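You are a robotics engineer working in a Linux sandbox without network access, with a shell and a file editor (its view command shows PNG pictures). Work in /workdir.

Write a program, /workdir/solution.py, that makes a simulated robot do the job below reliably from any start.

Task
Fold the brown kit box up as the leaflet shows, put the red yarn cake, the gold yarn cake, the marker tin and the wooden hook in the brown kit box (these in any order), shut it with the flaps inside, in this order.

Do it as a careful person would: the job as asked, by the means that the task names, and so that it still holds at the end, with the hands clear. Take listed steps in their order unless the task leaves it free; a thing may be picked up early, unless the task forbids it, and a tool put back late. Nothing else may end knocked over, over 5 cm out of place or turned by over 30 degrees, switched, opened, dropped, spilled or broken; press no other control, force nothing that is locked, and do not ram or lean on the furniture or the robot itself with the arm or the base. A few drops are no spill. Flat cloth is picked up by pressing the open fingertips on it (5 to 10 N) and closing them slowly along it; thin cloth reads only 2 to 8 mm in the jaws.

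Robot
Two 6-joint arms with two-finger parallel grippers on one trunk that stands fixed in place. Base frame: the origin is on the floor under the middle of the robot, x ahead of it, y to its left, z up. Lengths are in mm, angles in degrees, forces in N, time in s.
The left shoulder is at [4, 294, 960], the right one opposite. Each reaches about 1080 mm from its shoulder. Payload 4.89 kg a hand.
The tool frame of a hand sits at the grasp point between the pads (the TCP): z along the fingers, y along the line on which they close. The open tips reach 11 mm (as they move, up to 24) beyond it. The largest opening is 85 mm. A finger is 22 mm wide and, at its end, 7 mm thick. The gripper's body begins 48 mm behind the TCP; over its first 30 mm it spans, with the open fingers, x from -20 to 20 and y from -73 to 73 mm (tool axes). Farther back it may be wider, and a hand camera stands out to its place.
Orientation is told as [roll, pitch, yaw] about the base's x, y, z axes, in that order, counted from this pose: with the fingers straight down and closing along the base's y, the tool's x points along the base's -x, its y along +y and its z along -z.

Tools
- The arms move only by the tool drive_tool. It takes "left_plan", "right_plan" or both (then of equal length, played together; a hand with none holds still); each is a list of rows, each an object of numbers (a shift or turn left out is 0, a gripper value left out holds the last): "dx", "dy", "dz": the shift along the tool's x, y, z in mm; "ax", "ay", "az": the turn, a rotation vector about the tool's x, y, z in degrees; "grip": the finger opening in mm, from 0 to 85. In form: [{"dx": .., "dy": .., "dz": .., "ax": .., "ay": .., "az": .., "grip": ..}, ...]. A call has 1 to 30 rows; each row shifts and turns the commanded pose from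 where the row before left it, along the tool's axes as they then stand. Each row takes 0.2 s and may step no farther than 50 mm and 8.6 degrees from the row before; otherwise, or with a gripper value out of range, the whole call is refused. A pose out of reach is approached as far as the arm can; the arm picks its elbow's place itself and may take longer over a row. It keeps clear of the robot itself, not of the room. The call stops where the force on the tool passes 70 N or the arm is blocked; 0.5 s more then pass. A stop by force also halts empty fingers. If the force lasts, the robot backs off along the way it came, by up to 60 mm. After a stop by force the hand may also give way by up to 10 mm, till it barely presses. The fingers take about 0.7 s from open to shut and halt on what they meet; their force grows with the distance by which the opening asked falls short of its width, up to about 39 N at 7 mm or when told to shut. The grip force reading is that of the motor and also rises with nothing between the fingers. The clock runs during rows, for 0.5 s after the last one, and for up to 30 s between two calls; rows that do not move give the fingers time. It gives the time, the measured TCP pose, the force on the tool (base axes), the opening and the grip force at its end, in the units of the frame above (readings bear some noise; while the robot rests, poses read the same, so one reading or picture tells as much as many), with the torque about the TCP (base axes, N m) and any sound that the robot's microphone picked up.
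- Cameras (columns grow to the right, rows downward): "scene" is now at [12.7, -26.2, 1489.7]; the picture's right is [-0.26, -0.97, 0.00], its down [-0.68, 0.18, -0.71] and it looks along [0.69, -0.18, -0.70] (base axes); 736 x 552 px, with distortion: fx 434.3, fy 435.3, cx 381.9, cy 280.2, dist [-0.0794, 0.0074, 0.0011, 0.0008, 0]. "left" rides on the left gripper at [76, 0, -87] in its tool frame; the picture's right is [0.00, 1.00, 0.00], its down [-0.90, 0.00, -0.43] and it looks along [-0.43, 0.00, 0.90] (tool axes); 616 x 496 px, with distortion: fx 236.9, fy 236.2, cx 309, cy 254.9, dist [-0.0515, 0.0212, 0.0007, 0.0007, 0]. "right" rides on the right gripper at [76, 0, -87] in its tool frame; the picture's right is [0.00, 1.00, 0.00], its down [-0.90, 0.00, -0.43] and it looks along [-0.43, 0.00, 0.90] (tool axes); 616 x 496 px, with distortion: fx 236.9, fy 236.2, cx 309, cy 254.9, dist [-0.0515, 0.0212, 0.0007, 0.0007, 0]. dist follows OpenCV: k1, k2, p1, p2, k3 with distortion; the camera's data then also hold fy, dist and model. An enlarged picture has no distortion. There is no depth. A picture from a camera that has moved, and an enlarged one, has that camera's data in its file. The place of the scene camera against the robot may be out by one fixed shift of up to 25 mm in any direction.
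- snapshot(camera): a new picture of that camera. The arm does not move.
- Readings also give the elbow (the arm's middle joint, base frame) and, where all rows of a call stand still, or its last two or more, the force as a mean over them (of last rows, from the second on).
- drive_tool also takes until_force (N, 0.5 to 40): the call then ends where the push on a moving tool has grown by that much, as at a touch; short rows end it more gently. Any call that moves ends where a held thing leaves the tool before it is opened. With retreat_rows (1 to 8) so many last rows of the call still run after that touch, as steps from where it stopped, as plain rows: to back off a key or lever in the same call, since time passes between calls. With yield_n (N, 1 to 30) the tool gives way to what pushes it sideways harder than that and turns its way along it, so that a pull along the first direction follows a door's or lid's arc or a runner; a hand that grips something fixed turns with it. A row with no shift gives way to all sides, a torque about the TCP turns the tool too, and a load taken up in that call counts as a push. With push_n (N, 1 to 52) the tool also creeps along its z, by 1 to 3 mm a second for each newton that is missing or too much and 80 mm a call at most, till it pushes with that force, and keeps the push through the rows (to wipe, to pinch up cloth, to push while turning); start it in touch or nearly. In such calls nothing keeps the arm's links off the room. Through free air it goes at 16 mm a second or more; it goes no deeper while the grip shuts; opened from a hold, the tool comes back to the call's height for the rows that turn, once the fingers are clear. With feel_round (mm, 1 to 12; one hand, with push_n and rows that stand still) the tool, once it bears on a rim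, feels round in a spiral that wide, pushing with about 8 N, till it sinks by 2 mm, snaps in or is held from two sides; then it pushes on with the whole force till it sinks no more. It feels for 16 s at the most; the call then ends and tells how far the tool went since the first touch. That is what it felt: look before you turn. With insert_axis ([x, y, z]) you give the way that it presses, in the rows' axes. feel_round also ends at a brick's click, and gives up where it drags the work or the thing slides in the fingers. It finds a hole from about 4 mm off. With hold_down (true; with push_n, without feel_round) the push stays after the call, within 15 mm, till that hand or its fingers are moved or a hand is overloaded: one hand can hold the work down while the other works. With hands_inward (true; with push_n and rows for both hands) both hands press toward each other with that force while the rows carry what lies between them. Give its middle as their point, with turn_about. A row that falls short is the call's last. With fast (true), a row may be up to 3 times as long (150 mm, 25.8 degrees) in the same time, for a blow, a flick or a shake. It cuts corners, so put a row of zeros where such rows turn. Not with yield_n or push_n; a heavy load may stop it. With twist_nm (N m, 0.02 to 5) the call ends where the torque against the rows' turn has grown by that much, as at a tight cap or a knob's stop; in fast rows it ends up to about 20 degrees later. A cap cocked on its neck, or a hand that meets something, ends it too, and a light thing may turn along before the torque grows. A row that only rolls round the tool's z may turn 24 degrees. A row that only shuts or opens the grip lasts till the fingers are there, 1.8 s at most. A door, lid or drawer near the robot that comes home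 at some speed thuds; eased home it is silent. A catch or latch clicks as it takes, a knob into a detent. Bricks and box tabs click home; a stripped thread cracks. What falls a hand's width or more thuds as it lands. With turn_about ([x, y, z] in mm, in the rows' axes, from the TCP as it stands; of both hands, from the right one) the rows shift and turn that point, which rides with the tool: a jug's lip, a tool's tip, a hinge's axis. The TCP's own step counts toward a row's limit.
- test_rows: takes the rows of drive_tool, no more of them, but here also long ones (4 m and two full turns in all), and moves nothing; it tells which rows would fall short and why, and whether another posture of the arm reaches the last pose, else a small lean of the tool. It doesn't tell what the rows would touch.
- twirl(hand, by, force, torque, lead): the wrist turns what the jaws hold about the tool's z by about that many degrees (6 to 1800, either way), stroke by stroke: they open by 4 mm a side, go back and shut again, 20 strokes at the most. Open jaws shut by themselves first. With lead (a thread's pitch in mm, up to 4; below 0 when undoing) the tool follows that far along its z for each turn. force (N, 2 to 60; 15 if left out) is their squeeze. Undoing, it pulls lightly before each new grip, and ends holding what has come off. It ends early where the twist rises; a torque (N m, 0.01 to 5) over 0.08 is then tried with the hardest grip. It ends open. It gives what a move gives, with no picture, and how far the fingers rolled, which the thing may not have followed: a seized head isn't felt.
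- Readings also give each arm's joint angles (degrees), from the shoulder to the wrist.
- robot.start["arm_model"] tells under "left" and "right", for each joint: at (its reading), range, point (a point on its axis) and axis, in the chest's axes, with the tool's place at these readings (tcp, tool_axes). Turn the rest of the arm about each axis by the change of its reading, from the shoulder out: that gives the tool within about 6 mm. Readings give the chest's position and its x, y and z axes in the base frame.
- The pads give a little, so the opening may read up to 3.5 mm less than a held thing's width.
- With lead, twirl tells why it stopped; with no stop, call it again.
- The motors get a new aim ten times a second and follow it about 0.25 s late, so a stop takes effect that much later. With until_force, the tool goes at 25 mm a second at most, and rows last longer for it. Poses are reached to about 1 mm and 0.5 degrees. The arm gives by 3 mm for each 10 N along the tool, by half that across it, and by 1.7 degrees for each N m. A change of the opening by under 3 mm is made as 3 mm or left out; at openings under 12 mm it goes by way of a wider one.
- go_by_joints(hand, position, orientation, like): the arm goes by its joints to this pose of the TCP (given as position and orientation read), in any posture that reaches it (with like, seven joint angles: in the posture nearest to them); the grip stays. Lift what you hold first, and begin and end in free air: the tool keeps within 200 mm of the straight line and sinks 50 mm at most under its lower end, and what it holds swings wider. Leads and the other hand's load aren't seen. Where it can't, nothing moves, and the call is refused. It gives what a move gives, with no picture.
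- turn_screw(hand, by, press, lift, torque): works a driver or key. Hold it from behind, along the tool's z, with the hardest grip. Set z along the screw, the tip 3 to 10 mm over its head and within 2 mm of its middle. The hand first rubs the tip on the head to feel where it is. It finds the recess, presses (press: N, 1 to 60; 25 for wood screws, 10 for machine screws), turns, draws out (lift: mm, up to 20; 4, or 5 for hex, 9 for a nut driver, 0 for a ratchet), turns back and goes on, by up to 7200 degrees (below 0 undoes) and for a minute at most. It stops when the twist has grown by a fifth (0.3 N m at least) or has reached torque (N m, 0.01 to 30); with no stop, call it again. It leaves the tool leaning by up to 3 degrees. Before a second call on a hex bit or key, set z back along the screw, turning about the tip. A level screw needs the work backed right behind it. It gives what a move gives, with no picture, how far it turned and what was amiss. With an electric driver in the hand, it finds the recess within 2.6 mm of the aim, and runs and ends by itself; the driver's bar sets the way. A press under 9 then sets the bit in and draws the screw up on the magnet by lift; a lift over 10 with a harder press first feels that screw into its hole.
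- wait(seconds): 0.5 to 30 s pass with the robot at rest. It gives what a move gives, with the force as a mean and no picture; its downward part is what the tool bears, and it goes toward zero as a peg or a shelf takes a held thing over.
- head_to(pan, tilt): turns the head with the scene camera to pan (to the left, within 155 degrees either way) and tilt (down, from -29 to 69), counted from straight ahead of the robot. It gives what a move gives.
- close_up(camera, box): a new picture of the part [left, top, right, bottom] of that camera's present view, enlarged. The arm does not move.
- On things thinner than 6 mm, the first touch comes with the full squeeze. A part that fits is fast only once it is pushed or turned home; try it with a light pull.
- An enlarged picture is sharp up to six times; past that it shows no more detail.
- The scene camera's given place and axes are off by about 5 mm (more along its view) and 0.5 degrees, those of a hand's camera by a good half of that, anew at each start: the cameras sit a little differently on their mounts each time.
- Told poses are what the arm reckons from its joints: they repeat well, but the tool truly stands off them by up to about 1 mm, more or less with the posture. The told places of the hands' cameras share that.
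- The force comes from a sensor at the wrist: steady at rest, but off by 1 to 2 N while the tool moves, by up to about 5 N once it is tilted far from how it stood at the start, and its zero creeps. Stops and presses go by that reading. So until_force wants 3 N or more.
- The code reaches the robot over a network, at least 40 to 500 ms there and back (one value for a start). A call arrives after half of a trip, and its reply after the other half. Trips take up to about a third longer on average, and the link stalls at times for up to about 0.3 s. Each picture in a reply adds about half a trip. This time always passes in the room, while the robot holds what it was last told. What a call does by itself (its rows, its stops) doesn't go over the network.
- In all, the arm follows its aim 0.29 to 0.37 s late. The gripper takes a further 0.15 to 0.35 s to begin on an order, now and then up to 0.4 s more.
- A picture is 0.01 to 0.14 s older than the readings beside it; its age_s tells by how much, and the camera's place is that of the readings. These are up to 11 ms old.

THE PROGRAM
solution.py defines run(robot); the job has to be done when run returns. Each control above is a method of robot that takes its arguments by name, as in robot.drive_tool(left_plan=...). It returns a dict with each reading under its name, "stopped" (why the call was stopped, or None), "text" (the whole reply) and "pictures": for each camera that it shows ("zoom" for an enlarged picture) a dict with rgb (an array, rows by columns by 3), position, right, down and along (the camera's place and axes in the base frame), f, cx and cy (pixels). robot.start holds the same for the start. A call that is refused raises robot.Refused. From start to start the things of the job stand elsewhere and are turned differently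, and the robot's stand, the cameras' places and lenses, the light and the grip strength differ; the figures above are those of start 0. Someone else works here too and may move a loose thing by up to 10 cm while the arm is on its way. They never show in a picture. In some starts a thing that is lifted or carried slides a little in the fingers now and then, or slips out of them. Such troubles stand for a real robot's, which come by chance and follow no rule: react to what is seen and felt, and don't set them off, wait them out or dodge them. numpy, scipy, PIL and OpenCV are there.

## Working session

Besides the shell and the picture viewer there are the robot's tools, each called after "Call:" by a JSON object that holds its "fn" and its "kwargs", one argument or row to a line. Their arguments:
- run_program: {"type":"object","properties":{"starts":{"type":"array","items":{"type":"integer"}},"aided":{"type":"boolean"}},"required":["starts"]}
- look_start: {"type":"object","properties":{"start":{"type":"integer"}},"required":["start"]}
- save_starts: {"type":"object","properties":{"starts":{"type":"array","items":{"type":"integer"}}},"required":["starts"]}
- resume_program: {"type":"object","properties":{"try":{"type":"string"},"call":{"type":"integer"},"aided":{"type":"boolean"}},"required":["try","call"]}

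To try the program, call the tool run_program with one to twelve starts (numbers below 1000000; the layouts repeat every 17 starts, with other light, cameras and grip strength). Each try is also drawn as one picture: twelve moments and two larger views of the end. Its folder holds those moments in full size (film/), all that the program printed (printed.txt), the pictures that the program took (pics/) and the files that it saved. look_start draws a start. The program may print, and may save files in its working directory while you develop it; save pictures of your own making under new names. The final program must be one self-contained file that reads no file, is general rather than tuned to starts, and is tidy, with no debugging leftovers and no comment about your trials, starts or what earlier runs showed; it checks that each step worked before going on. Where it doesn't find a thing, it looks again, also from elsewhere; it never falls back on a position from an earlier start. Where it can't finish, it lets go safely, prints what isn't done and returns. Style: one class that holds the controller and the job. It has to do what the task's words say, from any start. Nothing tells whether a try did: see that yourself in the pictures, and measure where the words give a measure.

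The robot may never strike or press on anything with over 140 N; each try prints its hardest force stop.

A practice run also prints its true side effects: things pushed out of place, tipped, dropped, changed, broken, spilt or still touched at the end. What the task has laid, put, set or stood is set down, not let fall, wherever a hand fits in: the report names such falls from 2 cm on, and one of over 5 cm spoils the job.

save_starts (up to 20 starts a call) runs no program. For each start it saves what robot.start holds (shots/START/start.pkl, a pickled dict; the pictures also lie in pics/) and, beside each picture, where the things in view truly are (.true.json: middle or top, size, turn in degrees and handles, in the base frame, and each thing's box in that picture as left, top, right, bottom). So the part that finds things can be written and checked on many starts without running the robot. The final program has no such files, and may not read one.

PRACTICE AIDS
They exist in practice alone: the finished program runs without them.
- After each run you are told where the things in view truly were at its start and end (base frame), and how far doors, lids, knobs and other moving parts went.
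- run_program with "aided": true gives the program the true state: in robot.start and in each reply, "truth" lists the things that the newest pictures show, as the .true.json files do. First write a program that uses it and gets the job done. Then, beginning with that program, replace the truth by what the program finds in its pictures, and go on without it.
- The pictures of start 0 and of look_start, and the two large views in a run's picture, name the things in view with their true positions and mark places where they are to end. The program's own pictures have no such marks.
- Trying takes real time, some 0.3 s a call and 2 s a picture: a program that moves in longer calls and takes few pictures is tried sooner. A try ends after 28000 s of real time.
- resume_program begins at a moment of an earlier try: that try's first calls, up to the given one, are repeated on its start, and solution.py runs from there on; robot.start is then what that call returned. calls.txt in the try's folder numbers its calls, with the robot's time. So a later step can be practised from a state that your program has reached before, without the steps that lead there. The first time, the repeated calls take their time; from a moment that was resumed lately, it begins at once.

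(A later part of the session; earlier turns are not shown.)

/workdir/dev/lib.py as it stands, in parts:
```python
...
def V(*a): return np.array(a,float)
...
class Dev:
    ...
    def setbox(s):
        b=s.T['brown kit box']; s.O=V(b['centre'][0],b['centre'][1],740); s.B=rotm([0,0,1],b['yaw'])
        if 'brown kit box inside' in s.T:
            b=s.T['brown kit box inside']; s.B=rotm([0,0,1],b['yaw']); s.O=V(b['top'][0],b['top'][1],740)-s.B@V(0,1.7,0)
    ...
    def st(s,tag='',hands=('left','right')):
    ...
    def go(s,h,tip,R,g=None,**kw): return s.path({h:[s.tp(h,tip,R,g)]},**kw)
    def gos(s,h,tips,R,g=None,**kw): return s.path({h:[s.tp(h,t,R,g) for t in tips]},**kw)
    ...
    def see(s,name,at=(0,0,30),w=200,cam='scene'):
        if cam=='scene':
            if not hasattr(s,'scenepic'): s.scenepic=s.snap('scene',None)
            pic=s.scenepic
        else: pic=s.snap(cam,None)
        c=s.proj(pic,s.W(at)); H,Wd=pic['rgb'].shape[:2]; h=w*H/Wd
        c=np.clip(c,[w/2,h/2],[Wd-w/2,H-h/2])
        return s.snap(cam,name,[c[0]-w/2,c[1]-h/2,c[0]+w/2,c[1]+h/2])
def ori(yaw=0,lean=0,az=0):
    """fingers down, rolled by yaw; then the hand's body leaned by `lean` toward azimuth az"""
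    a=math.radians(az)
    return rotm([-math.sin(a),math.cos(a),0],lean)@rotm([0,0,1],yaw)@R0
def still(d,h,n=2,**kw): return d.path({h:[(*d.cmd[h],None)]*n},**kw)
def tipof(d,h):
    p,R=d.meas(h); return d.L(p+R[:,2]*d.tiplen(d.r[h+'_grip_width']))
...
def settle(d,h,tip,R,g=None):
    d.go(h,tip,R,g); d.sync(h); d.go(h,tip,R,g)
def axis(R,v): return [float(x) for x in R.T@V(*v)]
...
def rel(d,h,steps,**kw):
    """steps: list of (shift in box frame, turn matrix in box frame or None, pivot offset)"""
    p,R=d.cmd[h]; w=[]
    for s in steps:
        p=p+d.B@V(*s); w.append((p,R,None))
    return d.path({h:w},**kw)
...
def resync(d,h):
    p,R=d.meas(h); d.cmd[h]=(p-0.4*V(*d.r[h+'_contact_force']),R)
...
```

View /workdir/pics/grip.png

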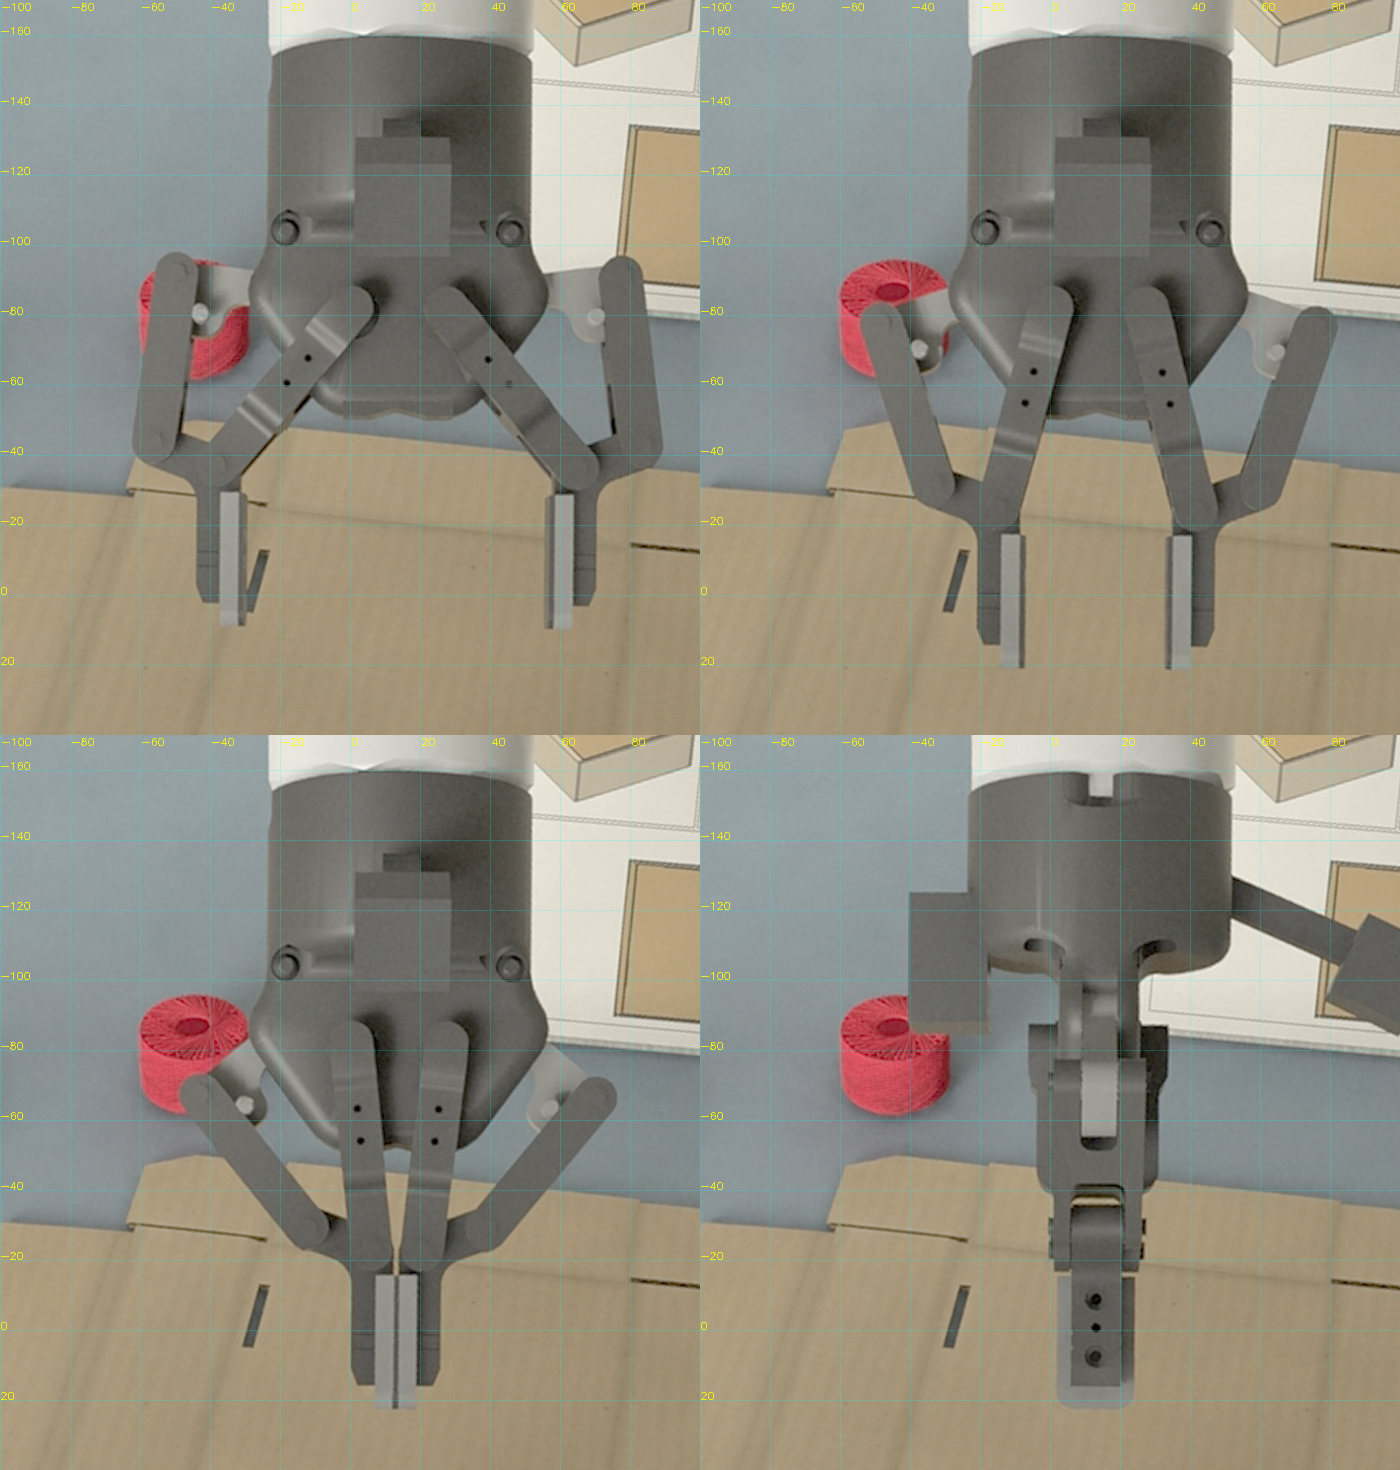

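View /workdir/pics/tops.png

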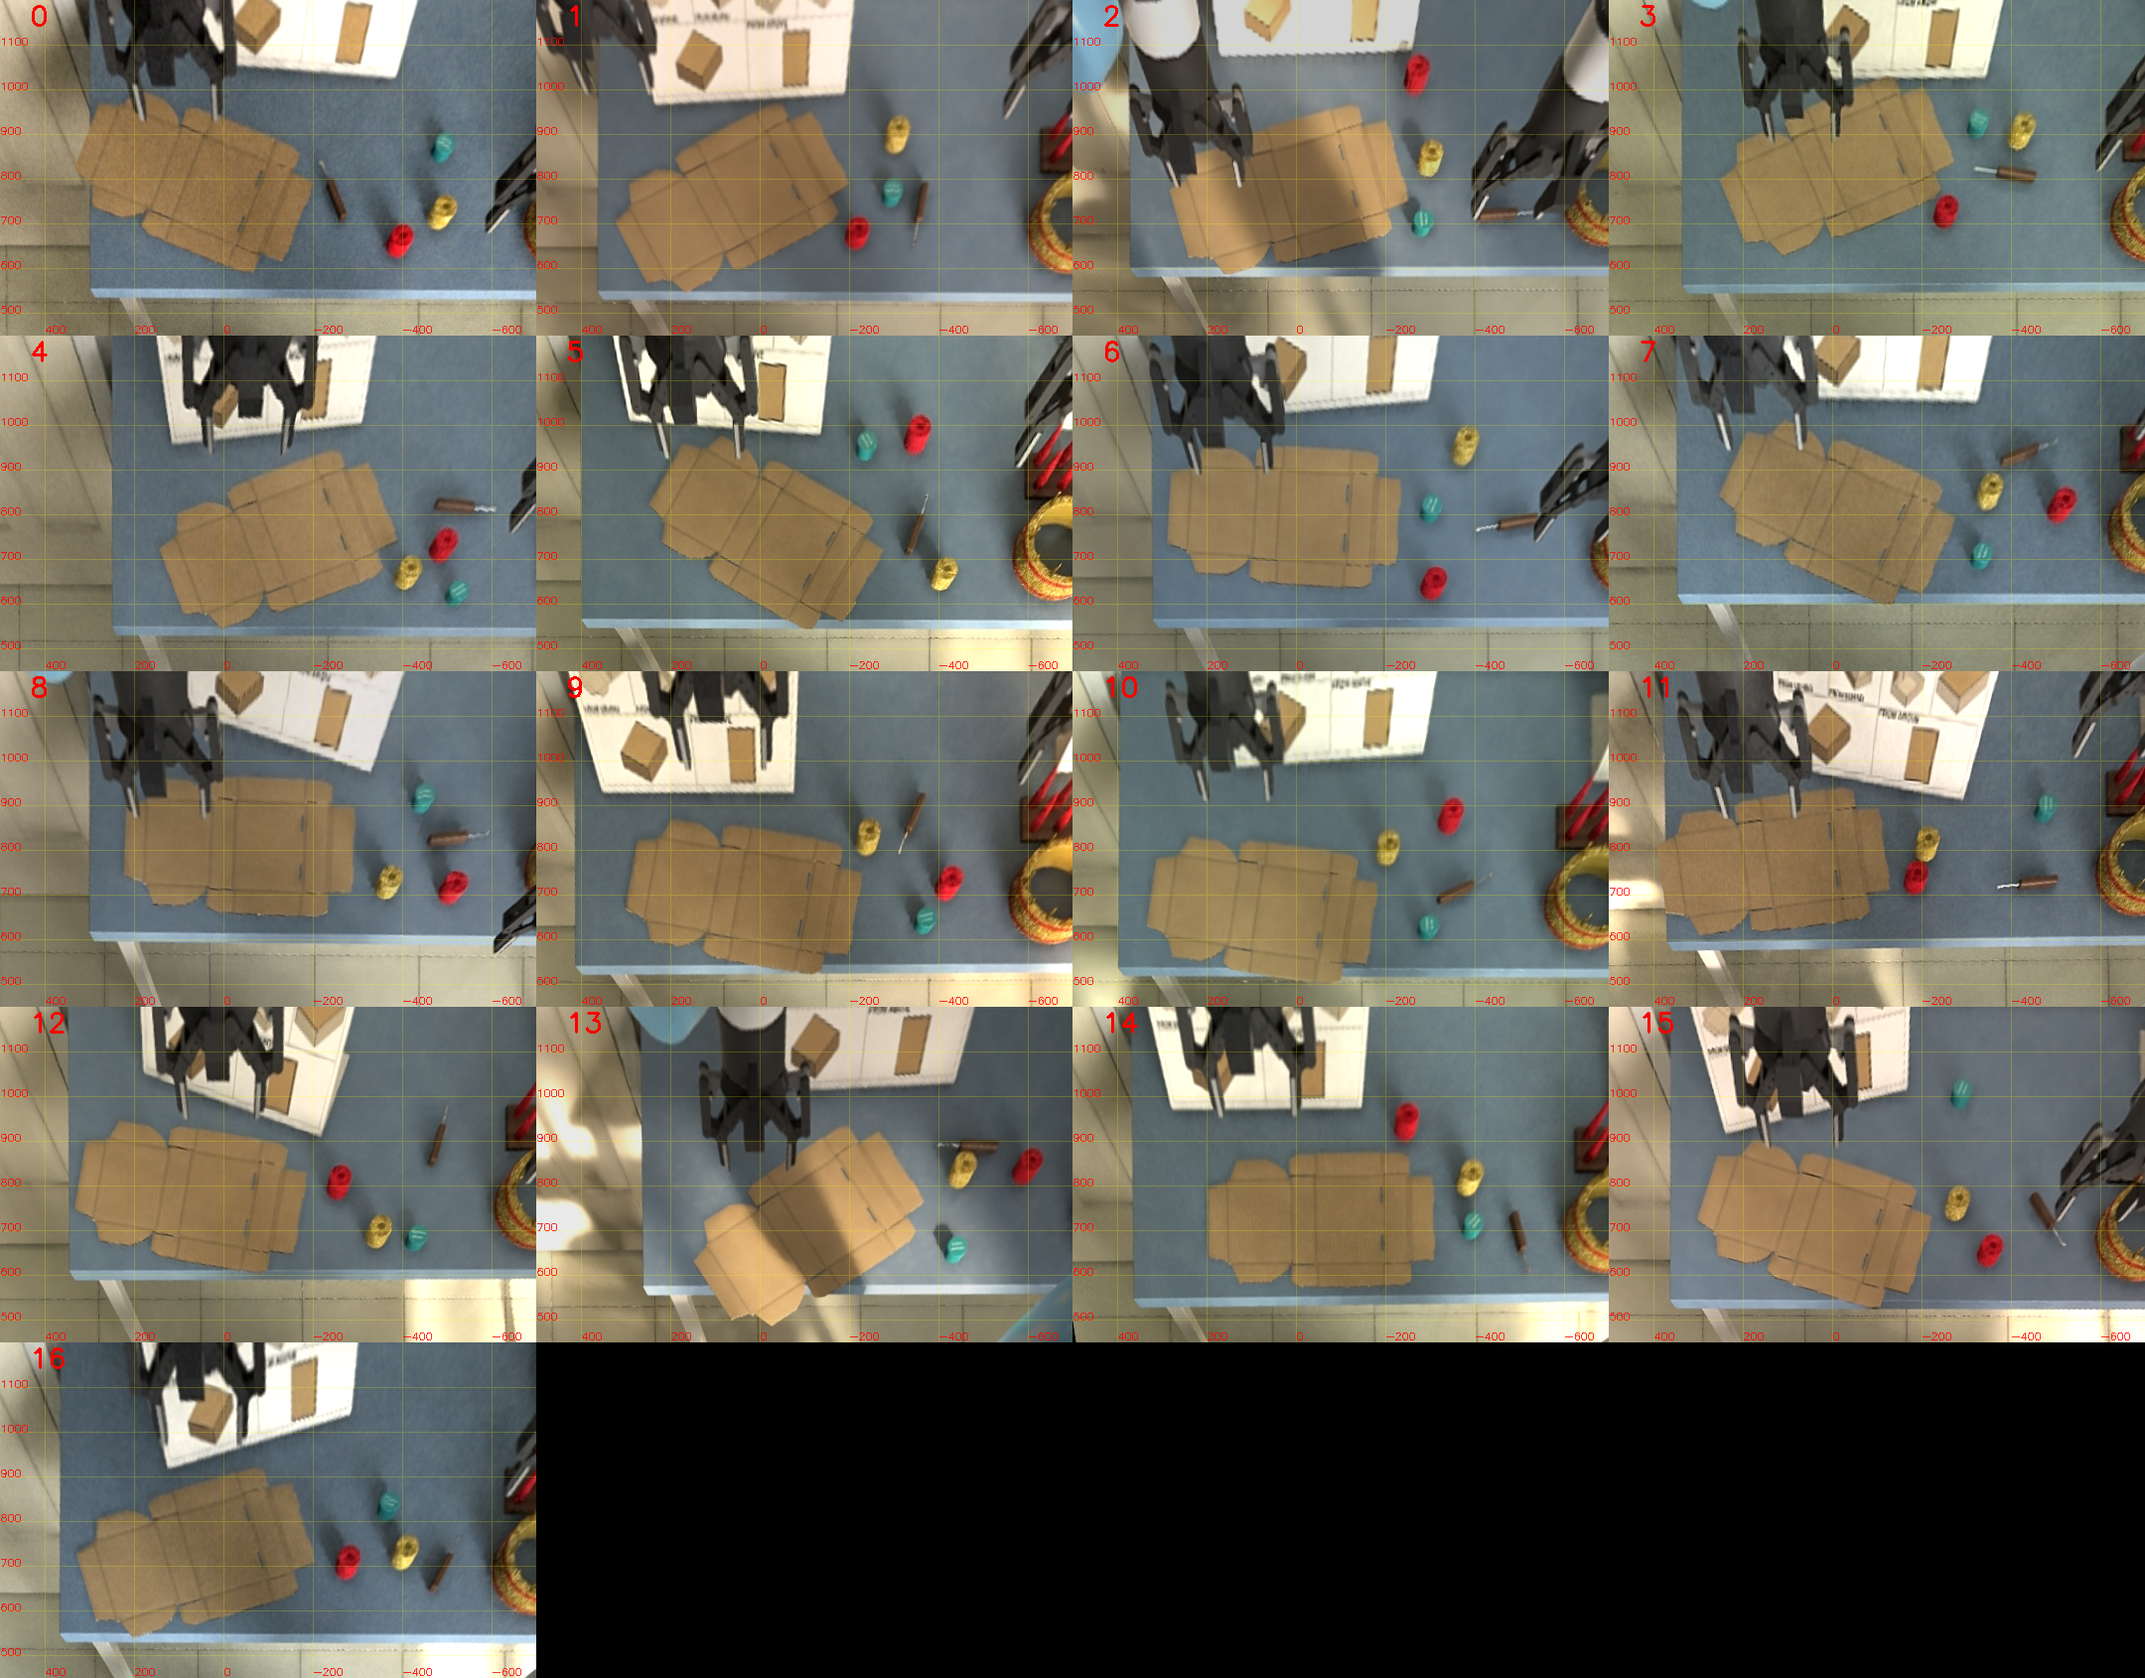

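```bash
cd /workdir; cat dev/top.py; cat dev/e4.py
```

```text
import pickle,json,numpy as np,cv2
def warp(pic,xr,yr,s,z=740):
    xs=np.arange(xr[1],xr[0],-1/s); ys=np.arange(yr[1],yr[0],-1/s)
    P=np.stack(np.broadcast_arrays(xs[:,None],ys[None,:],z),-1)-pic['position']
    zz=P@pic['along']; a=(P@pic['right'])/zz; b=(P@pic['down'])/zz
    k1,k2,p1,p2,_=pic['dist']; r2=a*a+b*b; k=1+k1*r2+k2*r2*r2
    u=pic['cx']+pic['f']*(a*k+2*p1*a*b+p2*(r2+2*a*a)); v=pic['cy']+pic['fy']*(b*k+p1*(r2+2*b*b)+2*p2*a*b)
    return cv2.remap(pic['rgb'],u.astype('f4'),v.astype('f4'),cv2.INTER_LINEAR)
L=[]; s=.45
for n in range(17):
    d=pickle.load(open(f'shots/{n}/start.pkl','rb'))
    im=warp(d['pictures']['scene'],(450,1200),(-700,500),s)
    im=np.clip(im*(120/im.mean()),0,255).astype('u1'); ov=im.copy()
    for x in range(500,1200,100): cv2.line(ov,(0,int((1200-x)*s)),(999,int((1200-x)*s)),(255,255,0)); cv2.putText(im,str(x),(0,int((1200-x)*s)),0,.35,(255,0,0))
    for y in range(-600,500,200): cv2.line(ov,(int((500-y)*s),0),(int((500-y)*s),999),(255,255,0)); cv2.putText(im,str(y),(int((500-y)*s),335),0,.35,(255,0,0))
    im=cv2.addWeighted(im,.8,ov,.2,0); cv2.putText(im,str(n),(30,25),0,.9,(255,0,0),2); L.append(im)
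L+=[L[0]*0]*3
cv2.imwrite('pics/tops.png',np.vstack([np.hstack(L[i:i+4]) for i in range(0,20,4)])[...,::-1])
def run(robot):
    d=Dev(robot)
    RL=ori(0,35,90)
    hold(d,'left',(20,60),RL,30)
    H=['right']
    for name,RR,off in [('x0',ori(0),V(-11,0,0)),('x8',ori(0,8,0),V(-10.9,0,1.5)),('y0',ori(90),V(-6.5,0,0)),('y10',ori(90,10,0),V(-6.4,0,1.1)),('y-10',ori(90,10,180),V(-6.4,0,1.1))]:
      for N in (3,7):
        def P(u,z): return V(u,-40,z)+off
        d.go('right',P(-153,30),RR,0); settle(d,'right',P(-153,5),RR); d.setbox()
        d.go('right',P(-153,-.7),RR); d.go('right',P(-149,-.7),RR)
        u=-149
        while u<-138:
            u+=1; d.go('right',P(u,-.7),RR)
            if (d.B.T@d.r['right_contact_force'])[0]<-N: break
        o=f'{name} {N} u{u}:'
        for z in (0.3,1.3,2.3,4,6,8,10):
            d.go('right',P(u+z*z/104,z),RR); t=tipof(d,'right')-off; F=d.B.T@d.r['right_contact_force']
            a=d.T['brown kit box left side']['now']
            o+=f' | {t[0]+148:.1f},{t[2]:.1f} e{52*math.sin(math.radians(a)):.1f} F{-F[0]:.1f},{F[2]:.1f}'
            if F[0]>-1: break
        print(o)
        d.go('right',P(-155,10),RR); d.go('right',P(-153,30),RR)
```

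```bash
cd /workdir; cat >> dev/lib.py <<'E'
def raise_front(d,h,N=7,u=0):
    L=109.5; n=V(0,-1,0); hinge=V(u,-76.5,1.5); R=ori(0,6,90); off=n*6.5+Z*.7; deep=.7
    def P(s,z): return hinge+n*s+Z*(z-1.5)+off
    d.go(h,P(L+7,90),R,0); settle(d,h,P(L+7,6),R)
    d.go(h,P(L+7,-deep),R); d.go(h,P(L+2,-deep),R)
    kw=dict(push_n=N,insert_axis=axis(R,-n))
    rel(d,h,[(0,0,0)]*4,**kw); d.st('push',[h])
    s0=(tipof(d,h)-off-hinge)@n-L
    rel(d,h,[Z*4-n*.35*k for k in range(12)],**kw); d.st('lift',[h]); resync(d,h)
    def at(phi):
        a=math.radians(phi); down=np.interp(phi,[55,90],[deep+2,12])
        return P(s0+L*math.cos(a)+1.5*math.sin(a)-np.interp(phi,[30,60],[3,1]),1.5+L*math.sin(a)-1.5*math.cos(a)-down)
    for p in (35,45,55,65,75,85,90):
        d.gos(h,[at(p-5),at(p)],R); d.st(f'fw{p}',[h])
E
cat > dev/e6.py <<'E'
def run(robot):
    d=Dev(robot)
    d.see('s',(0,-30,30),170); d.setbox()
    raise_front(d,'right')
    d.see('a',(0,-30,30),170)
    h='right'; R=ori(0)
    for a in (10,20,35,50,65,80,90):
        r=44; t=math.radians(a)
        c=V(0,-76.5+r*math.sin(t)-1.5*math.cos(t),52.5+r*math.cos(t)+1.5*math.sin(t))
        d.go(h,c+V(0,-6.5,0),R); d.st(f'roll{a}',[h])
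    d.see('b',(0,-30,30),170)
E
./mk e6.py
```

```text
(no output)
```

Call:
{"fn": "resume_program", "kwargs": {
  "try": "015_start6",
  "call": 44,
  "aided": true
}}

```text
start 6: the program ran to its end; ended at 119 s after 25 calls; force stops 0; side effects: kit box is still touched; picture: runs/016_start6/film.png
truly, at the start (base frame, mm): brown kit box middle [768.0, -53.0, 741.0], turned -4.0 degrees; yarn cake middle [612.0, -308.0, 756.0], turned -72.0 degrees; brown kit box inside top [768.0, -51.0, 743.0], turned -4.0 degrees; yarn cake middle [903.0, -375.0, 756.0], turned 109.0 degrees; marker tin middle [777.0, -304.0, 749.0], turned -22.0 degrees; wooden hook middle [745.0, -465.0, 748.0], turned 100.0 degrees; brown kit box left back ear middle [653.0, 56.0, 741.0], turned to 0.0 degrees (shut 90.0, open 0.0); brown kit box left side middle [646.0, -45.0, 741.0], turned to 0.0 degrees (shut 90.0, open 0.0); brown kit box left lid wing middle [669.0, 156.0, 741.0], turned to 0.0 degrees (shut 90.0, open 0.0); brown kit box back wall middle [774.0, 49.0, 741.0], turned to -0.0 degrees (shut 90.0, open 0.0); brown kit box left front ear middle [639.0, -147.0, 741.0], turned to -0.0 degrees (shut 90.0, open 0.0); brown kit box lid middle [780.0, 146.0, 741.0], turned to 0.0 degrees (shut 90.0, open 0.0); brown kit box inner wall middle [758.0, -212.0, 741.0], turned to -0.0 degrees (shut 90.0, open 0.0); brown kit box lid flap middle [786.0, 238.0, 741.0], turned to 0.0 degrees (shut 90.0, open 0.0); brown kit box front wall middle [761.0, -155.0, 741.0], turned to -0.0 degrees (shut 90.0, open 0.0); crown band middle [686.0, -745.0, 774.0], turned -90.0 degrees
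truly, at the end (base frame, mm): brown kit box middle [689.0, 45.0, 741.0], turned -6.0 degrees; yarn cake middle [612.0, -308.0, 756.0], turned -72.0 degrees; brown kit box inside top [689.0, 47.0, 743.0], turned -6.0 degrees; yarn cake middle [903.0, -375.0, 756.0], turned 109.0 degrees; marker tin middle [777.0, -304.0, 749.0], turned -22.0 degrees; wooden hook middle [745.0, -465.0, 748.0], turned 100.0 degrees; brown kit box back wall middle [699.0, 147.0, 741.0], turned to 0.3 degrees (shut 90.0, open 0.0); brown kit box front wall middle [679.0, -56.0, 742.0], turned to 1.0 degrees (shut 90.0, open 0.0); brown kit box left front ear middle [592.0, -29.0, 778.0], turned to 69.4 degrees (shut 90.0, open 0.0); brown kit box right front ear middle [770.0, -45.0, 779.0], turned to 72.6 degrees (shut 90.0, open 0.0); brown kit box left back ear middle [588.0, 158.0, 762.0], turned to -0.2 degrees (shut 90.0, open 0.0); brown kit box right back ear middle [811.0, 136.0, 761.0], turned to -1.3 degrees (shut 90.0, open 0.0); brown kit box wall top middle [676.0, -85.0, 742.0], turned to -0.5 degrees (shut 90.0, open 0.0); brown kit box right side middle [800.0, 34.0, 762.0], turned to 53.6 degrees (shut 90.0, open 0.0); brown kit box left side middle [578.0, 56.0, 762.0], turned to 53.0 degrees (shut 90.0, open 0.0); brown kit box lid middle [709.0, 244.0, 742.0], turned to -0.3 degrees (shut 90.0, open 0.0)
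truly, parts that move: brown kit box left back ear turns from 90 (shut) to 0 (open) degrees: 0 at the start, -0.2 to 0.3 on the way, -0.2 at the end; brown kit box left side turns from 90 (shut) to 0 (open) degrees: 0 at the start, 0 to 134.2 on the way, 53 at the end; brown kit box left lid wing turns from 90 (shut) to 0 (open) degrees: 0 at the start, 0 to 0.5 on the way, 0.5 at the end; brown kit box back wall turns from 90 (shut) to 0 (open) degrees: -0 at the start, -0 to 0.3 on the way, 0.3 at the end; brown kit box left front ear turns from 90 (shut) to 0 (open) degrees: -0 at the start, -0.1 to 136.5 on the way, 69.4 at the end; brown kit box lid turns from 90 (shut) to 0 (open) degrees: 0 at the start, -0.3 to 0 on the way, -0.3 at the end; brown kit box inner wall turns from 90 (shut) to 0 (open) degrees: -0 at the start, -0.7 to -0 on the way, -0.7 at the end; brown kit box lid flap turns from 90 (shut) to 0 (open) degrees: 0 at the start, 0 to 0 on the way, 0 at the end
```

```bash
cd /workdir; ./pr
```

```text
runs/016_start6
[8] push t=98 R tip[-0.3 -190.2 0.3] F[-0.5 -8. 0. ] g0 box[-0. -0. -0.] -6 LS=53 RS=54 LF=70 RF=73 RB=-1
[9] lift t=101 R tip[-0.2 -174.5 47.8] F[0.2 0. -0.1] g0 box[-0. -0. -0.] -6 LS=53 RS=54 LF=69 RF=73 RB=-1 FW=1 IW=-1
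[10] fw35 t=102 R tip[-0.2 -168.8 61.9] F[0.2 0.4 0. ] g0 box[-0. -0. -0.] -6 LS=53 RS=54 LF=69 RF=73 RB=-1 FW=1 IW=-1
[11] fw45 t=104 R tip[-0.6 -157.3 76.3] F[-0.2 -0.3 -0.4] g0 box[-0. -0. -0.] -6 LS=53 RS=54 LF=69 RF=73 RB=-1 FW=1 IW=-1
[12] fw55 t=105 R tip[-0.3 -143.7 88.5] F[0.3 0.2 -0.1] g0 box[-0. -0. -0.] -6 LS=53 RS=54 LF=69 RF=73 RB=-1 FW=1 IW=-1
[13] fw65 t=106 R tip[-0.3 -127.8 96. ] F[0.1 0.1 -0.1] g0 box[-0. -0. -0.] -6 LS=53 RS=54 LF=69 RF=73 RB=-1 FW=1 IW=-1
[14] fw75 t=108 R tip[-0.6 -109.8 100.3] F[0.5 -0.1 -0.2] g0 box[-0. -0. -0.] -6 LS=53 RS=54 LF=69 RF=73 RB=-1 FW=1 IW=-1
[15] fw85 t=109 R tip[-0.9 -91.1 100.8] F[0.3 -0.2 0.2] g0 box[-0. -0. -0.] -6 LS=53 RS=54 LF=69 RF=73 RB=-1 FW=1
[16] fw90 t=110 R tip[-1.1 -81.1 100.1] F[0.2 -0.2 -0.1] g0 box[-0. -0. -0.] -6 LS=53 RS=54 LF=69 RF=73 RB=-1 FW=1
[18] roll10 t=112 R tip[0.1 -77.2 97.2] F[0.3 -0.2 0.2] g0 box[-0. -0. -0.] -6 LS=53 RS=54 LF=69 RF=73 RB=-1 FW=1
[19] roll20 t=113 R tip[-0.7 -69.7 95.2] F[-0.5 -0.5 0.3] g0 box[-0. -0. -0.] -6 LS=53 RS=54 LF=69 RF=73 RB=-1 FW=1
[20] roll35 t=114 R tip[-0.9 -59.2 90. ] F[0. -0.1 0. ] g0 box[-0. -0. -0.] -6 LS=53 RS=54 LF=69 RF=73 RB=-1 FW=1
[21] roll50 t=116 R tip[-0.8 -50.3 82.1] F[0. -0.3 0. ] g0 box[-0. -0. -0.] -6 LS=53 RS=54 LF=69 RF=73 RB=-1 FW=1
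[22] roll65 t=117 R tip[-0.3 -44.1 73.1] F[-0.3 -0.3 0.3] g0 box[-0. -0. -0.] -6 LS=53 RS=54 LF=69 RF=73 RB=-1 FW=1
[23] roll80 t=118 R tip[-0.5 -40.4 62. ] F[0.2 0.3 0.4] g0 box[-0. -0. -0.] -6 LS=53 RS=54 LF=69 RF=73 RB=-1 FW=1
[24] roll90 t=119 R tip[-0.5 -39.5 54.4] F[-0.4 -0.2 0.4] g0 box[-0. -0. -0.] -6 LS=53 RS=54 LF=69 RF=73 RB=-1 FW=1
```

```bash
cd /workdir; cat > dev/e6.py <<'E'
def catch(d,h,yaw,N,dz,u=0):
    L=108; n=V(0,-1,0); hinge=V(u,-76.5,1.5); R=ori(yaw,6,90); off=n*(11 if yaw else 6.5)+Z*(1.1 if yaw else .7); deep=.7
    def P(s,z): return hinge+n*s+Z*(z-1.5)+off
    d.go(h,P(L+7,60),R,0); settle(d,h,P(L+7,6),R)
    d.go(h,P(L+7,-deep),R); d.st('down',[h]); d.go(h,P(L+2,-deep),R)
    kw=dict(push_n=N,insert_axis=axis(R,-n))
    rel(d,h,[(0,0,0)]*4,**kw); d.st(f'push {yaw} {N} {dz}',[h])
    rel(d,h,[Z*dz]*int(8/dz),**kw); d.st('lift',[h])
    rel(d,h,[Z*dz]*int(12/dz),**kw); d.st('lift',[h]); resync(d,h)
    d.go(h,P(L+12,20),R)
def run(robot):
    d=Dev(robot)
    d.see('s',(0,-30,30),170); d.setbox()
    catch(d,'right',0,7,2)
    catch(d,'right',0,11,2)
    catch(d,'right',90,7,2)
    catch(d,'right',90,11,2)
E
./mk e6.py
```

```text
(no output)
```

Call:
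{"fn": "resume_program", "kwargs": {
  "try": "015_start6",
  "call": 44,
  "aided": true
}}

```text
start 6: the program ran to its end; ended at 143 s after 38 calls; force stops 0; side effects: kit box is still touched; picture: runs/017_start6/film.png
truly, at the start (base frame, mm): brown kit box middle [768.0, -53.0, 741.0], turned -4.0 degrees; yarn cake middle [612.0, -308.0, 756.0], turned -72.0 degrees; brown kit box inside top [768.0, -51.0, 743.0], turned -4.0 degrees; yarn cake middle [903.0, -375.0, 756.0], turned 109.0 degrees; marker tin middle [777.0, -304.0, 749.0], turned -22.0 degrees; wooden hook middle [745.0, -465.0, 748.0], turned 100.0 degrees; brown kit box left back ear middle [653.0, 56.0, 741.0], turned to 0.0 degrees (shut 90.0, open 0.0); brown kit box left side middle [646.0, -45.0, 741.0], turned to 0.0 degrees (shut 90.0, open 0.0); brown kit box left lid wing middle [669.0, 156.0, 741.0], turned to 0.0 degrees (shut 90.0, open 0.0); brown kit box back wall middle [774.0, 49.0, 741.0], turned to -0.0 degrees (shut 90.0, open 0.0); brown kit box left front ear middle [639.0, -147.0, 741.0], turned to -0.0 degrees (shut 90.0, open 0.0); brown kit box lid middle [780.0, 146.0, 741.0], turned to 0.0 degrees (shut 90.0, open 0.0); brown kit box inner wall middle [758.0, -212.0, 741.0], turned to -0.0 degrees (shut 90.0, open 0.0); brown kit box lid flap middle [786.0, 238.0, 741.0], turned to 0.0 degrees (shut 90.0, open 0.0); brown kit box front wall middle [761.0, -155.0, 741.0], turned to -0.0 degrees (shut 90.0, open 0.0); crown band middle [686.0, -745.0, 774.0], turned -90.0 degrees
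truly, at the end (base frame, mm): brown kit box middle [690.0, 46.0, 741.0], turned -6.0 degrees; yarn cake middle [612.0, -308.0, 756.0], turned -72.0 degrees; brown kit box inside top [690.0, 48.0, 743.0], turned -6.0 degrees; yarn cake middle [903.0, -375.0, 756.0], turned 109.0 degrees; marker tin middle [777.0, -304.0, 749.0], turned -22.0 degrees; wooden hook middle [745.0, -465.0, 748.0], turned 100.0 degrees; brown kit box back wall middle [699.0, 148.0, 741.0], turned to 0.3 degrees (shut 90.0, open 0.0); brown kit box inner wall middle [674.0, -113.0, 742.0], turned to 0.6 degrees (shut 90.0, open 0.0); brown kit box wall top middle [677.0, -85.0, 742.0], turned to 0.4 degrees (shut 90.0, open 0.0); brown kit box front wall middle [680.0, -56.0, 742.0], turned to 0.1 degrees (shut 90.0, open 0.0); brown kit box left back ear middle [588.0, 158.0, 762.0], turned to -0.2 degrees (shut 90.0, open 0.0); brown kit box right back ear middle [811.0, 136.0, 762.0], turned to -1.2 degrees (shut 90.0, open 0.0); brown kit box right side middle [801.0, 35.0, 762.0], turned to 53.6 degrees (shut 90.0, open 0.0); brown kit box left side middle [578.0, 57.0, 762.0], turned to 53.0 degrees (shut 90.0, open 0.0); brown kit box lid middle [709.0, 244.0, 742.0], turned to -0.3 degrees (shut 90.0, open 0.0); brown kit box left front ear middle [592.0, -28.0, 778.0], turned to 69.4 degrees (shut 90.0, open 0.0)
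truly, parts that move: brown kit box left back ear turns from 90 (shut) to 0 (open) degrees: 0 at the start, -0.2 to 0 on the way, -0.2 at the end; brown kit box left side turns from 90 (shut) to 0 (open) degrees: 0 at the start, 0 to 53 on the way, 53 at the end; brown kit box left lid wing turns from 90 (shut) to 0 (open) degrees: 0 at the start, 0 to 0 on the way, 0 at the end; brown kit box back wall turns from 90 (shut) to 0 (open) degrees: -0 at the start, -0 to 0.3 on the way, 0.3 at the end; brown kit box left front ear turns from 90 (shut) to 0 (open) degrees: -0 at the start, -0 to 69.5 on the way, 69.4 at the end; brown kit box lid turns from 90 (shut) to 0 (open) degrees: 0 at the start, -0.3 to 0 on the way, -0.3 at the end; brown kit box inner wall turns from 90 (shut) to 0 (open) degrees: -0 at the start, -0 to 5.5 on the way, 0.6 at the end; brown kit box lid flap turns from 90 (shut) to 0 (open) degrees: 0 at the start, 0 to 0 on the way, 0 at the end
```

```bash
cd /workdir; ./pr | sed 's/LS=.*RB=-1//'
```

```text
runs/017_start6
[6] down t=95 R tip[-0.9 -198.9 0.2] F[0.2 0. 1. ] g0 box[-0. -0. -0.] -6 
[8] push 0 7 2 t=98 R tip[-0. -190.4 0. ] F[0. -6.8 1.8] g0 box[-0. -0. -0.] -6 
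[9] lift t=99 R tip[0. -190.2 6.9] F[0.9 -4.6 -0.3] g0 box[-0. -0. -0.] -6  FW=2 WT=1 IW=1
[10] lift t=102 R tip[-0.1 -188.1 20.1] F[1.3 -4.1 0. ] g0 box[-0. -0. -0.] -6  FW=7 WT=4 IW=4
[15] down t=107 R tip[-0.1 -197.2 0.6] F[-0.1 -0. 0.5] g0 box[-0. -0. -0.] -6  WT=1 IW=1
[17] push 0 11 2 t=110 R tip[-0.2 -189.7 0.5] F[-0.2 -9.8 0.3] g0 box[-0. -0. -0.] -6 
[18] lift t=112 R tip[0.1 -189. 8. ] F[-0.3 -9.8 0.3] g0 box[1. 0.1 -0. ] -6  FW=2 WT=2 IW=2
[19] lift t=114 R tip[0.3 -187.1 20.2] F[-0.6 -8.3 0.4] g0 box[1. 0.1 -0. ] -6  FW=6 WT=6 IW=6
[24] down t=122 R tip[0.6 -202.6 0.8] F[-0.5 -1. 2.6] g0 box[1. 0.1 -0. ] -6  IW=1
[26] push 90 7 2 t=125 R tip[0.2 -195.4 0.8] F[-2. -5.1 2.5] g0 box[1. 0.1 -0. ] -6 
[27] lift t=127 R tip[0.1 -194.7 7.7] F[1.2 -6.9 -0.4] g0 box[1. 0.1 -0. ] -6  FW=2 WT=2 IW=2
[28] lift t=129 R tip[-0. -193.1 20.3] F[0.7 -3.9 -0.4] g0 box[0.9 1.1 -0. ] -6  FW=7 WT=4 IW=4
[33] down t=135 R tip[0.2 -202.6 0.8] F[-0.7 0.7 1.1] g0 box[0.9 1.1 -0. ] -6  WT=1 IW=1
[35] push 90 11 2 t=138 R tip[-0.1 -195.4 0.9] F[-0.6 -10.8 2.5] g0 box[0.9 1.1 -0. ] -6  WT=1 IW=1
[36] lift t=139 R tip[0.1 -194.9 7. ] F[0.4 -10.1 0.2] g0 box[0.9 1.1 -0. ] -6  FW=2 WT=2 IW=2
[37] lift t=141 R tip[0. -192.9 19.9] F[0. -7. 0.4] g0 box[0.9 1.1 -0. ] -6  FW=6 WT=5 IW=5
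```

```bash
cd /workdir; cat >> dev/lib.py <<'E'
def raise_front(d,h,yaw=90,u=0):
    L=107.7; n=V(0,-1,0); hinge=V(u,-76.5,1.5); R=ori(yaw,6,90); off=n*(11 if yaw else 6.5)+Z*(1.1 if yaw else .7); deep=.7
    def P(s,z): return hinge+n*s+Z*(z-1.5)+off
    d.go(h,P(L+7,90),R,0); settle(d,h,P(L+7,6),R)
    d.go(h,P(L+7,-deep),R); d.go(h,P(L+2,-deep),R)
    ax=axis(R,-n)
    rel(d,h,[(0,0,0)]*4,push_n=10,insert_axis=ax); d.st('push',[h])
    s0=(tipof(d,h)-off-hinge)@n-L
    z=0
    for N,m in((10,5),(8,5),(6,5),(5,5)):
        zs=z+2.5*np.arange(m+1); z=zs[-1]; back=np.diff(1.25*(L-np.sqrt(L*L-zs**2)))
        rel(d,h,[Z*2.5-n*b for b in back],push_n=N,insert_axis=ax); d.st(f'lift{N}',[h])
    resync(d,h)
    def at(phi):
        a=math.radians(phi); down=np.interp(phi,[55,90],[deep+2,12])
        return P(s0+L*math.cos(a)+1.5*math.sin(a)-np.interp(phi,[30,60],[4,2]),1.5+L*math.sin(a)-1.5*math.cos(a)-down)
    for p in (38,48,58,70,80,90):
        d.gos(h,[at(p-5),at(p)],R); d.st(f'fw{p}',[h])
E
cat > dev/e6.py <<'E'
def run(robot):
    d=Dev(robot)
    d.see('s',(0,-30,30),170); d.setbox()
    raise_front(d,'right',0)
    d.see('a',(0,-30,30),170)
    h='right'; R=ori(0)
    for a in (10,20,35,50,65,80,90):
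        r=42; t=math.radians(a)
        c=V(0,-76.5+r*math.sin(t)-1.5*math.cos(t),52.5+r*math.cos(t)+1.5*math.sin(t))
        d.go(h,c+V(0,-6.5,0),R); d.st(f'roll{a}',[h])
    d.see('b',(0,-30,30),170)
E
./mk e6.py
```

```text
(no output)
```

Call:
{"fn": "resume_program", "kwargs": {
  "try": "015_start6",
  "call": 44,
  "aided": true
}}

```text
start 6: the program ran to its end; ended at 123 s after 27 calls; force stops 0; side effects: kit box is still touched; picture: runs/018_start6/film.png
truly, at the start (base frame, mm): brown kit box middle [768.0, -53.0, 741.0], turned -4.0 degrees; yarn cake middle [612.0, -308.0, 756.0], turned -72.0 degrees; brown kit box inside top [768.0, -51.0, 743.0], turned -4.0 degrees; yarn cake middle [903.0, -375.0, 756.0], turned 109.0 degrees; marker tin middle [777.0, -304.0, 749.0], turned -22.0 degrees; wooden hook middle [745.0, -465.0, 748.0], turned 100.0 degrees; brown kit box left back ear middle [653.0, 56.0, 741.0], turned to 0.0 degrees (shut 90.0, open 0.0); brown kit box left side middle [646.0, -45.0, 741.0], turned to 0.0 degrees (shut 90.0, open 0.0); brown kit box left lid wing middle [669.0, 156.0, 741.0], turned to 0.0 degrees (shut 90.0, open 0.0); brown kit box back wall middle [774.0, 49.0, 741.0], turned to -0.0 degrees (shut 90.0, open 0.0); brown kit box left front ear middle [639.0, -147.0, 741.0], turned to -0.0 degrees (shut 90.0, open 0.0); brown kit box lid middle [780.0, 146.0, 741.0], turned to 0.0 degrees (shut 90.0, open 0.0); brown kit box inner wall middle [758.0, -212.0, 741.0], turned to -0.0 degrees (shut 90.0, open 0.0); brown kit box lid flap middle [786.0, 238.0, 741.0], turned to 0.0 degrees (shut 90.0, open 0.0); brown kit box front wall middle [761.0, -155.0, 741.0], turned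 to -0.0 degrees (shut 90.0, open 0.0); crown band middle [686.0, -745.0, 774.0], turned -90.0 degrees
truly, at the end (base frame, mm): brown kit box middle [689.0, 45.0, 741.0], turned -6.0 degrees; yarn cake middle [612.0, -308.0, 756.0], turned -72.0 degrees; brown kit box inside top [689.0, 47.0, 743.0], turned -6.0 degrees; yarn cake middle [903.0, -375.0, 756.0], turned 109.0 degrees; marker tin middle [777.0, -304.0, 749.0], turned -22.0 degrees; wooden hook middle [745.0, -465.0, 748.0], turned 100.0 degrees; brown kit box back wall middle [699.0, 147.0, 741.0], turned to 0.2 degrees (shut 90.0, open 0.0); brown kit box front wall middle [679.0, -56.0, 742.0], turned to -0.0 degrees (shut 90.0, open 0.0); brown kit box left front ear middle [591.0, -29.0, 778.0], turned to 69.4 degrees (shut 90.0, open 0.0); brown kit box right front ear middle [770.0, -45.0, 779.0], turned to 72.6 degrees (shut 90.0, open 0.0); brown kit box left back ear middle [588.0, 158.0, 762.0], turned to -0.2 degrees (shut 90.0, open 0.0); brown kit box right back ear middle [811.0, 136.0, 762.0], turned to -1.3 degrees (shut 90.0, open 0.0); brown kit box wall top middle [676.0, -85.0, 742.0], turned to -0.0 degrees (shut 90.0, open 0.0); brown kit box right side middle [800.0, 34.0, 762.0], turned to 53.6 degrees (shut 90.0, open 0.0); brown kit box left side middle [578.0, 56.0, 762.0], turned to 53.0 degrees (shut 90.0, open 0.0); brown kit box lid middle [709.0, 244.0, 742.0], turned to -0.2 degrees (shut 90.0, open 0.0)
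truly, parts that move: brown kit box left back ear turns from 90 (shut) to 0 (open) degrees: 0 at the start, -0.2 to 0 on the way, -0.2 at the end; brown kit box left side turns from 90 (shut) to 0 (open) degrees: 0 at the start, 0 to 53 on the way, 53 at the end; brown kit box left lid wing turns from 90 (shut) to 0 (open) degrees: 0 at the start, 0 to 0 on the way, 0 at the end; brown kit box back wall turns from 90 (shut) to 0 (open) degrees: -0 at the start, -0 to 0.2 on the way, 0.2 at the end; brown kit box left front ear turns from 90 (shut) to 0 (open) degrees: -0 at the start, -0 to 69.5 on the way, 69.4 at the end; brown kit box lid turns from 90 (shut) to 0 (open) degrees: 0 at the start, -0.2 to 0 on the way, -0.2 at the end; brown kit box inner wall turns from 90 (shut) to 0 (open) degrees: -0 at the start, -0 to -0 on the way, -0 at the end; brown kit box lid flap turns from 90 (shut) to 0 (open) degrees: 0 at the start, 0 to 0 on the way, 0 at the end
```

```bash
cd /workdir; sed -i 's|cut -c1|sed "s/box\\[-*0\\. -*0\\. -*0\\.\\] //" \| cut -c1|' pr; ./pr
```

```text
runs/018_start6
[8] push t=98 R tip[0.9 -186.6 2.6] F[0.2 -2.8 4.4] g0 -6 LS=53 RS=54 LF=70 RF=73 RB=-1
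[9] lift10 t=100 R tip[0.4 -174.3 12.8] F[0.3 0.2 0.2] g0 -6 LS=53 RS=54 LF=70 RF=73 RB=-1
[10] lift8 t=102 R tip[0.1 -160. 25.1] F[-0.4 -0. -0.1] g0 -6 LS=53 RS=54 LF=70 RF=73 RB=-1
[11] lift6 t=104 R tip[0.4 -147.6 38.3] F[0.1 0.1 -0.2] g0 -6 LS=53 RS=54 LF=70 RF=73 RB=-1
[12] lift5 t=106 R tip[-0.3 -133.2 50.5] F[0. -0.1 0.2] g0 -6 LS=53 RS=54 LF=70 RF=73 RB=-1
[13] fw38 t=108 R tip[1. -161.4 63.8] F[0.4 0.2 0. ] g0 -6 LS=53 RS=54 LF=70 RF=73 RB=-1
[14] fw48 t=109 R tip[0.4 -149.4 78. ] F[0.3 -0.2 -0.1] g0 -6 LS=53 RS=54 LF=70 RF=73 RB=-1
[15] fw58 t=110 R tip[0.3 -135.4 88.8] F[0.1 -0.4 0.2] g0 -6 LS=53 RS=54 LF=70 RF=73 RB=-1
[16] fw70 t=112 R tip[0.2 -115.4 96.2] F[0.1 -0.4 -0.2] g0 -6 LS=53 RS=54 LF=70 RF=73 RB=-1
[17] fw80 t=113 R tip[0.2 -97.5 98.4] F[0.1 -0.3 0.4] g0 -6 LS=53 RS=54 LF=69 RF=73 RB=-1
[18] fw90 t=114 R tip[-0. -78.8 98.1] F[-0.2 -0.4 -0.3] g0 -6 LS=53 RS=54 LF=69 RF=73 RB=-1
[20] roll10 t=116 R tip[0.7 -77.6 94.7] F[0. -0.1 0.2] g0 -6 LS=53 RS=54 LF=69 RF=73 RB=-1
[21] roll20 t=117 R tip[0.4 -70.6 92.3] F[-0.3 -0.3 0.1] g0 -6 LS=53 RS=54 LF=69 RF=73 RB=-1
[22] roll35 t=118 R tip[0.2 -60.2 87.8] F[-0. -0.5 0.2] g0 -6 LS=53 RS=54 LF=69 RF=73 RB=-1
[23] roll50 t=119 R tip[0.2 -52. 81. ] F[-0.3 -0.6 -0.1] g0 -6 LS=53 RS=54 LF=69 RF=73 RB=-1
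[24] roll65 t=120 R tip[0.2 -46.3 72.1] F[-0.1 -0.4 0.7] g0 -6 LS=53 RS=54 LF=69 RF=73 RB=-1
[25] roll80 t=121 R tip[0.2 -42.1 61.9] F[-0.2 -0.4 0.9] g0 -6 LS=53 RS=54 LF=69 RF=73 RB=-1
[26] roll90 t=122 R tip[0.1 -41.3 54.4] F[-0.2 -0.3 0.2] g0 -6 LS=53 RS=54 LF=69 RF=73 RB=-1
```

```bash
cd /workdir; cat > dev/e6.py <<'E'
def run(robot):
    d=Dev(robot)
    d.see('s',(0,-30,30),170); d.setbox()
    raise_front(d,'right',90)
    h='right'; R=ori(0)
    d.go(h,(0,-76.5-1.5-13-8,92),R); d.st('turned',[h])
    G=40
    d.go(h,(0,-76.5-1.5-13-4-G/2,92),R); still(d,h,1); d.go(h,(0,-76.5-1.5-13-4-G/2,92),R,G);  d.st('open',[h])
    for a in (0,10,20,35,50,65,80,90):
        r=42; t=math.radians(a)
        c=V(0,-76.5+r*math.sin(t)-1.5*math.cos(t),52.5+r*math.cos(t)+1.5*math.sin(t))
        d.go(h,c+V(0,-6.5-G/2,0),R); d.st(f'roll{a}',[h])
        if a in(0,35): d.see(f'a{a}',(0,-30,30),170)
    d.see('b',(0,-30,30),170)
E
./mk e6.py
```

```text
(no output)
```

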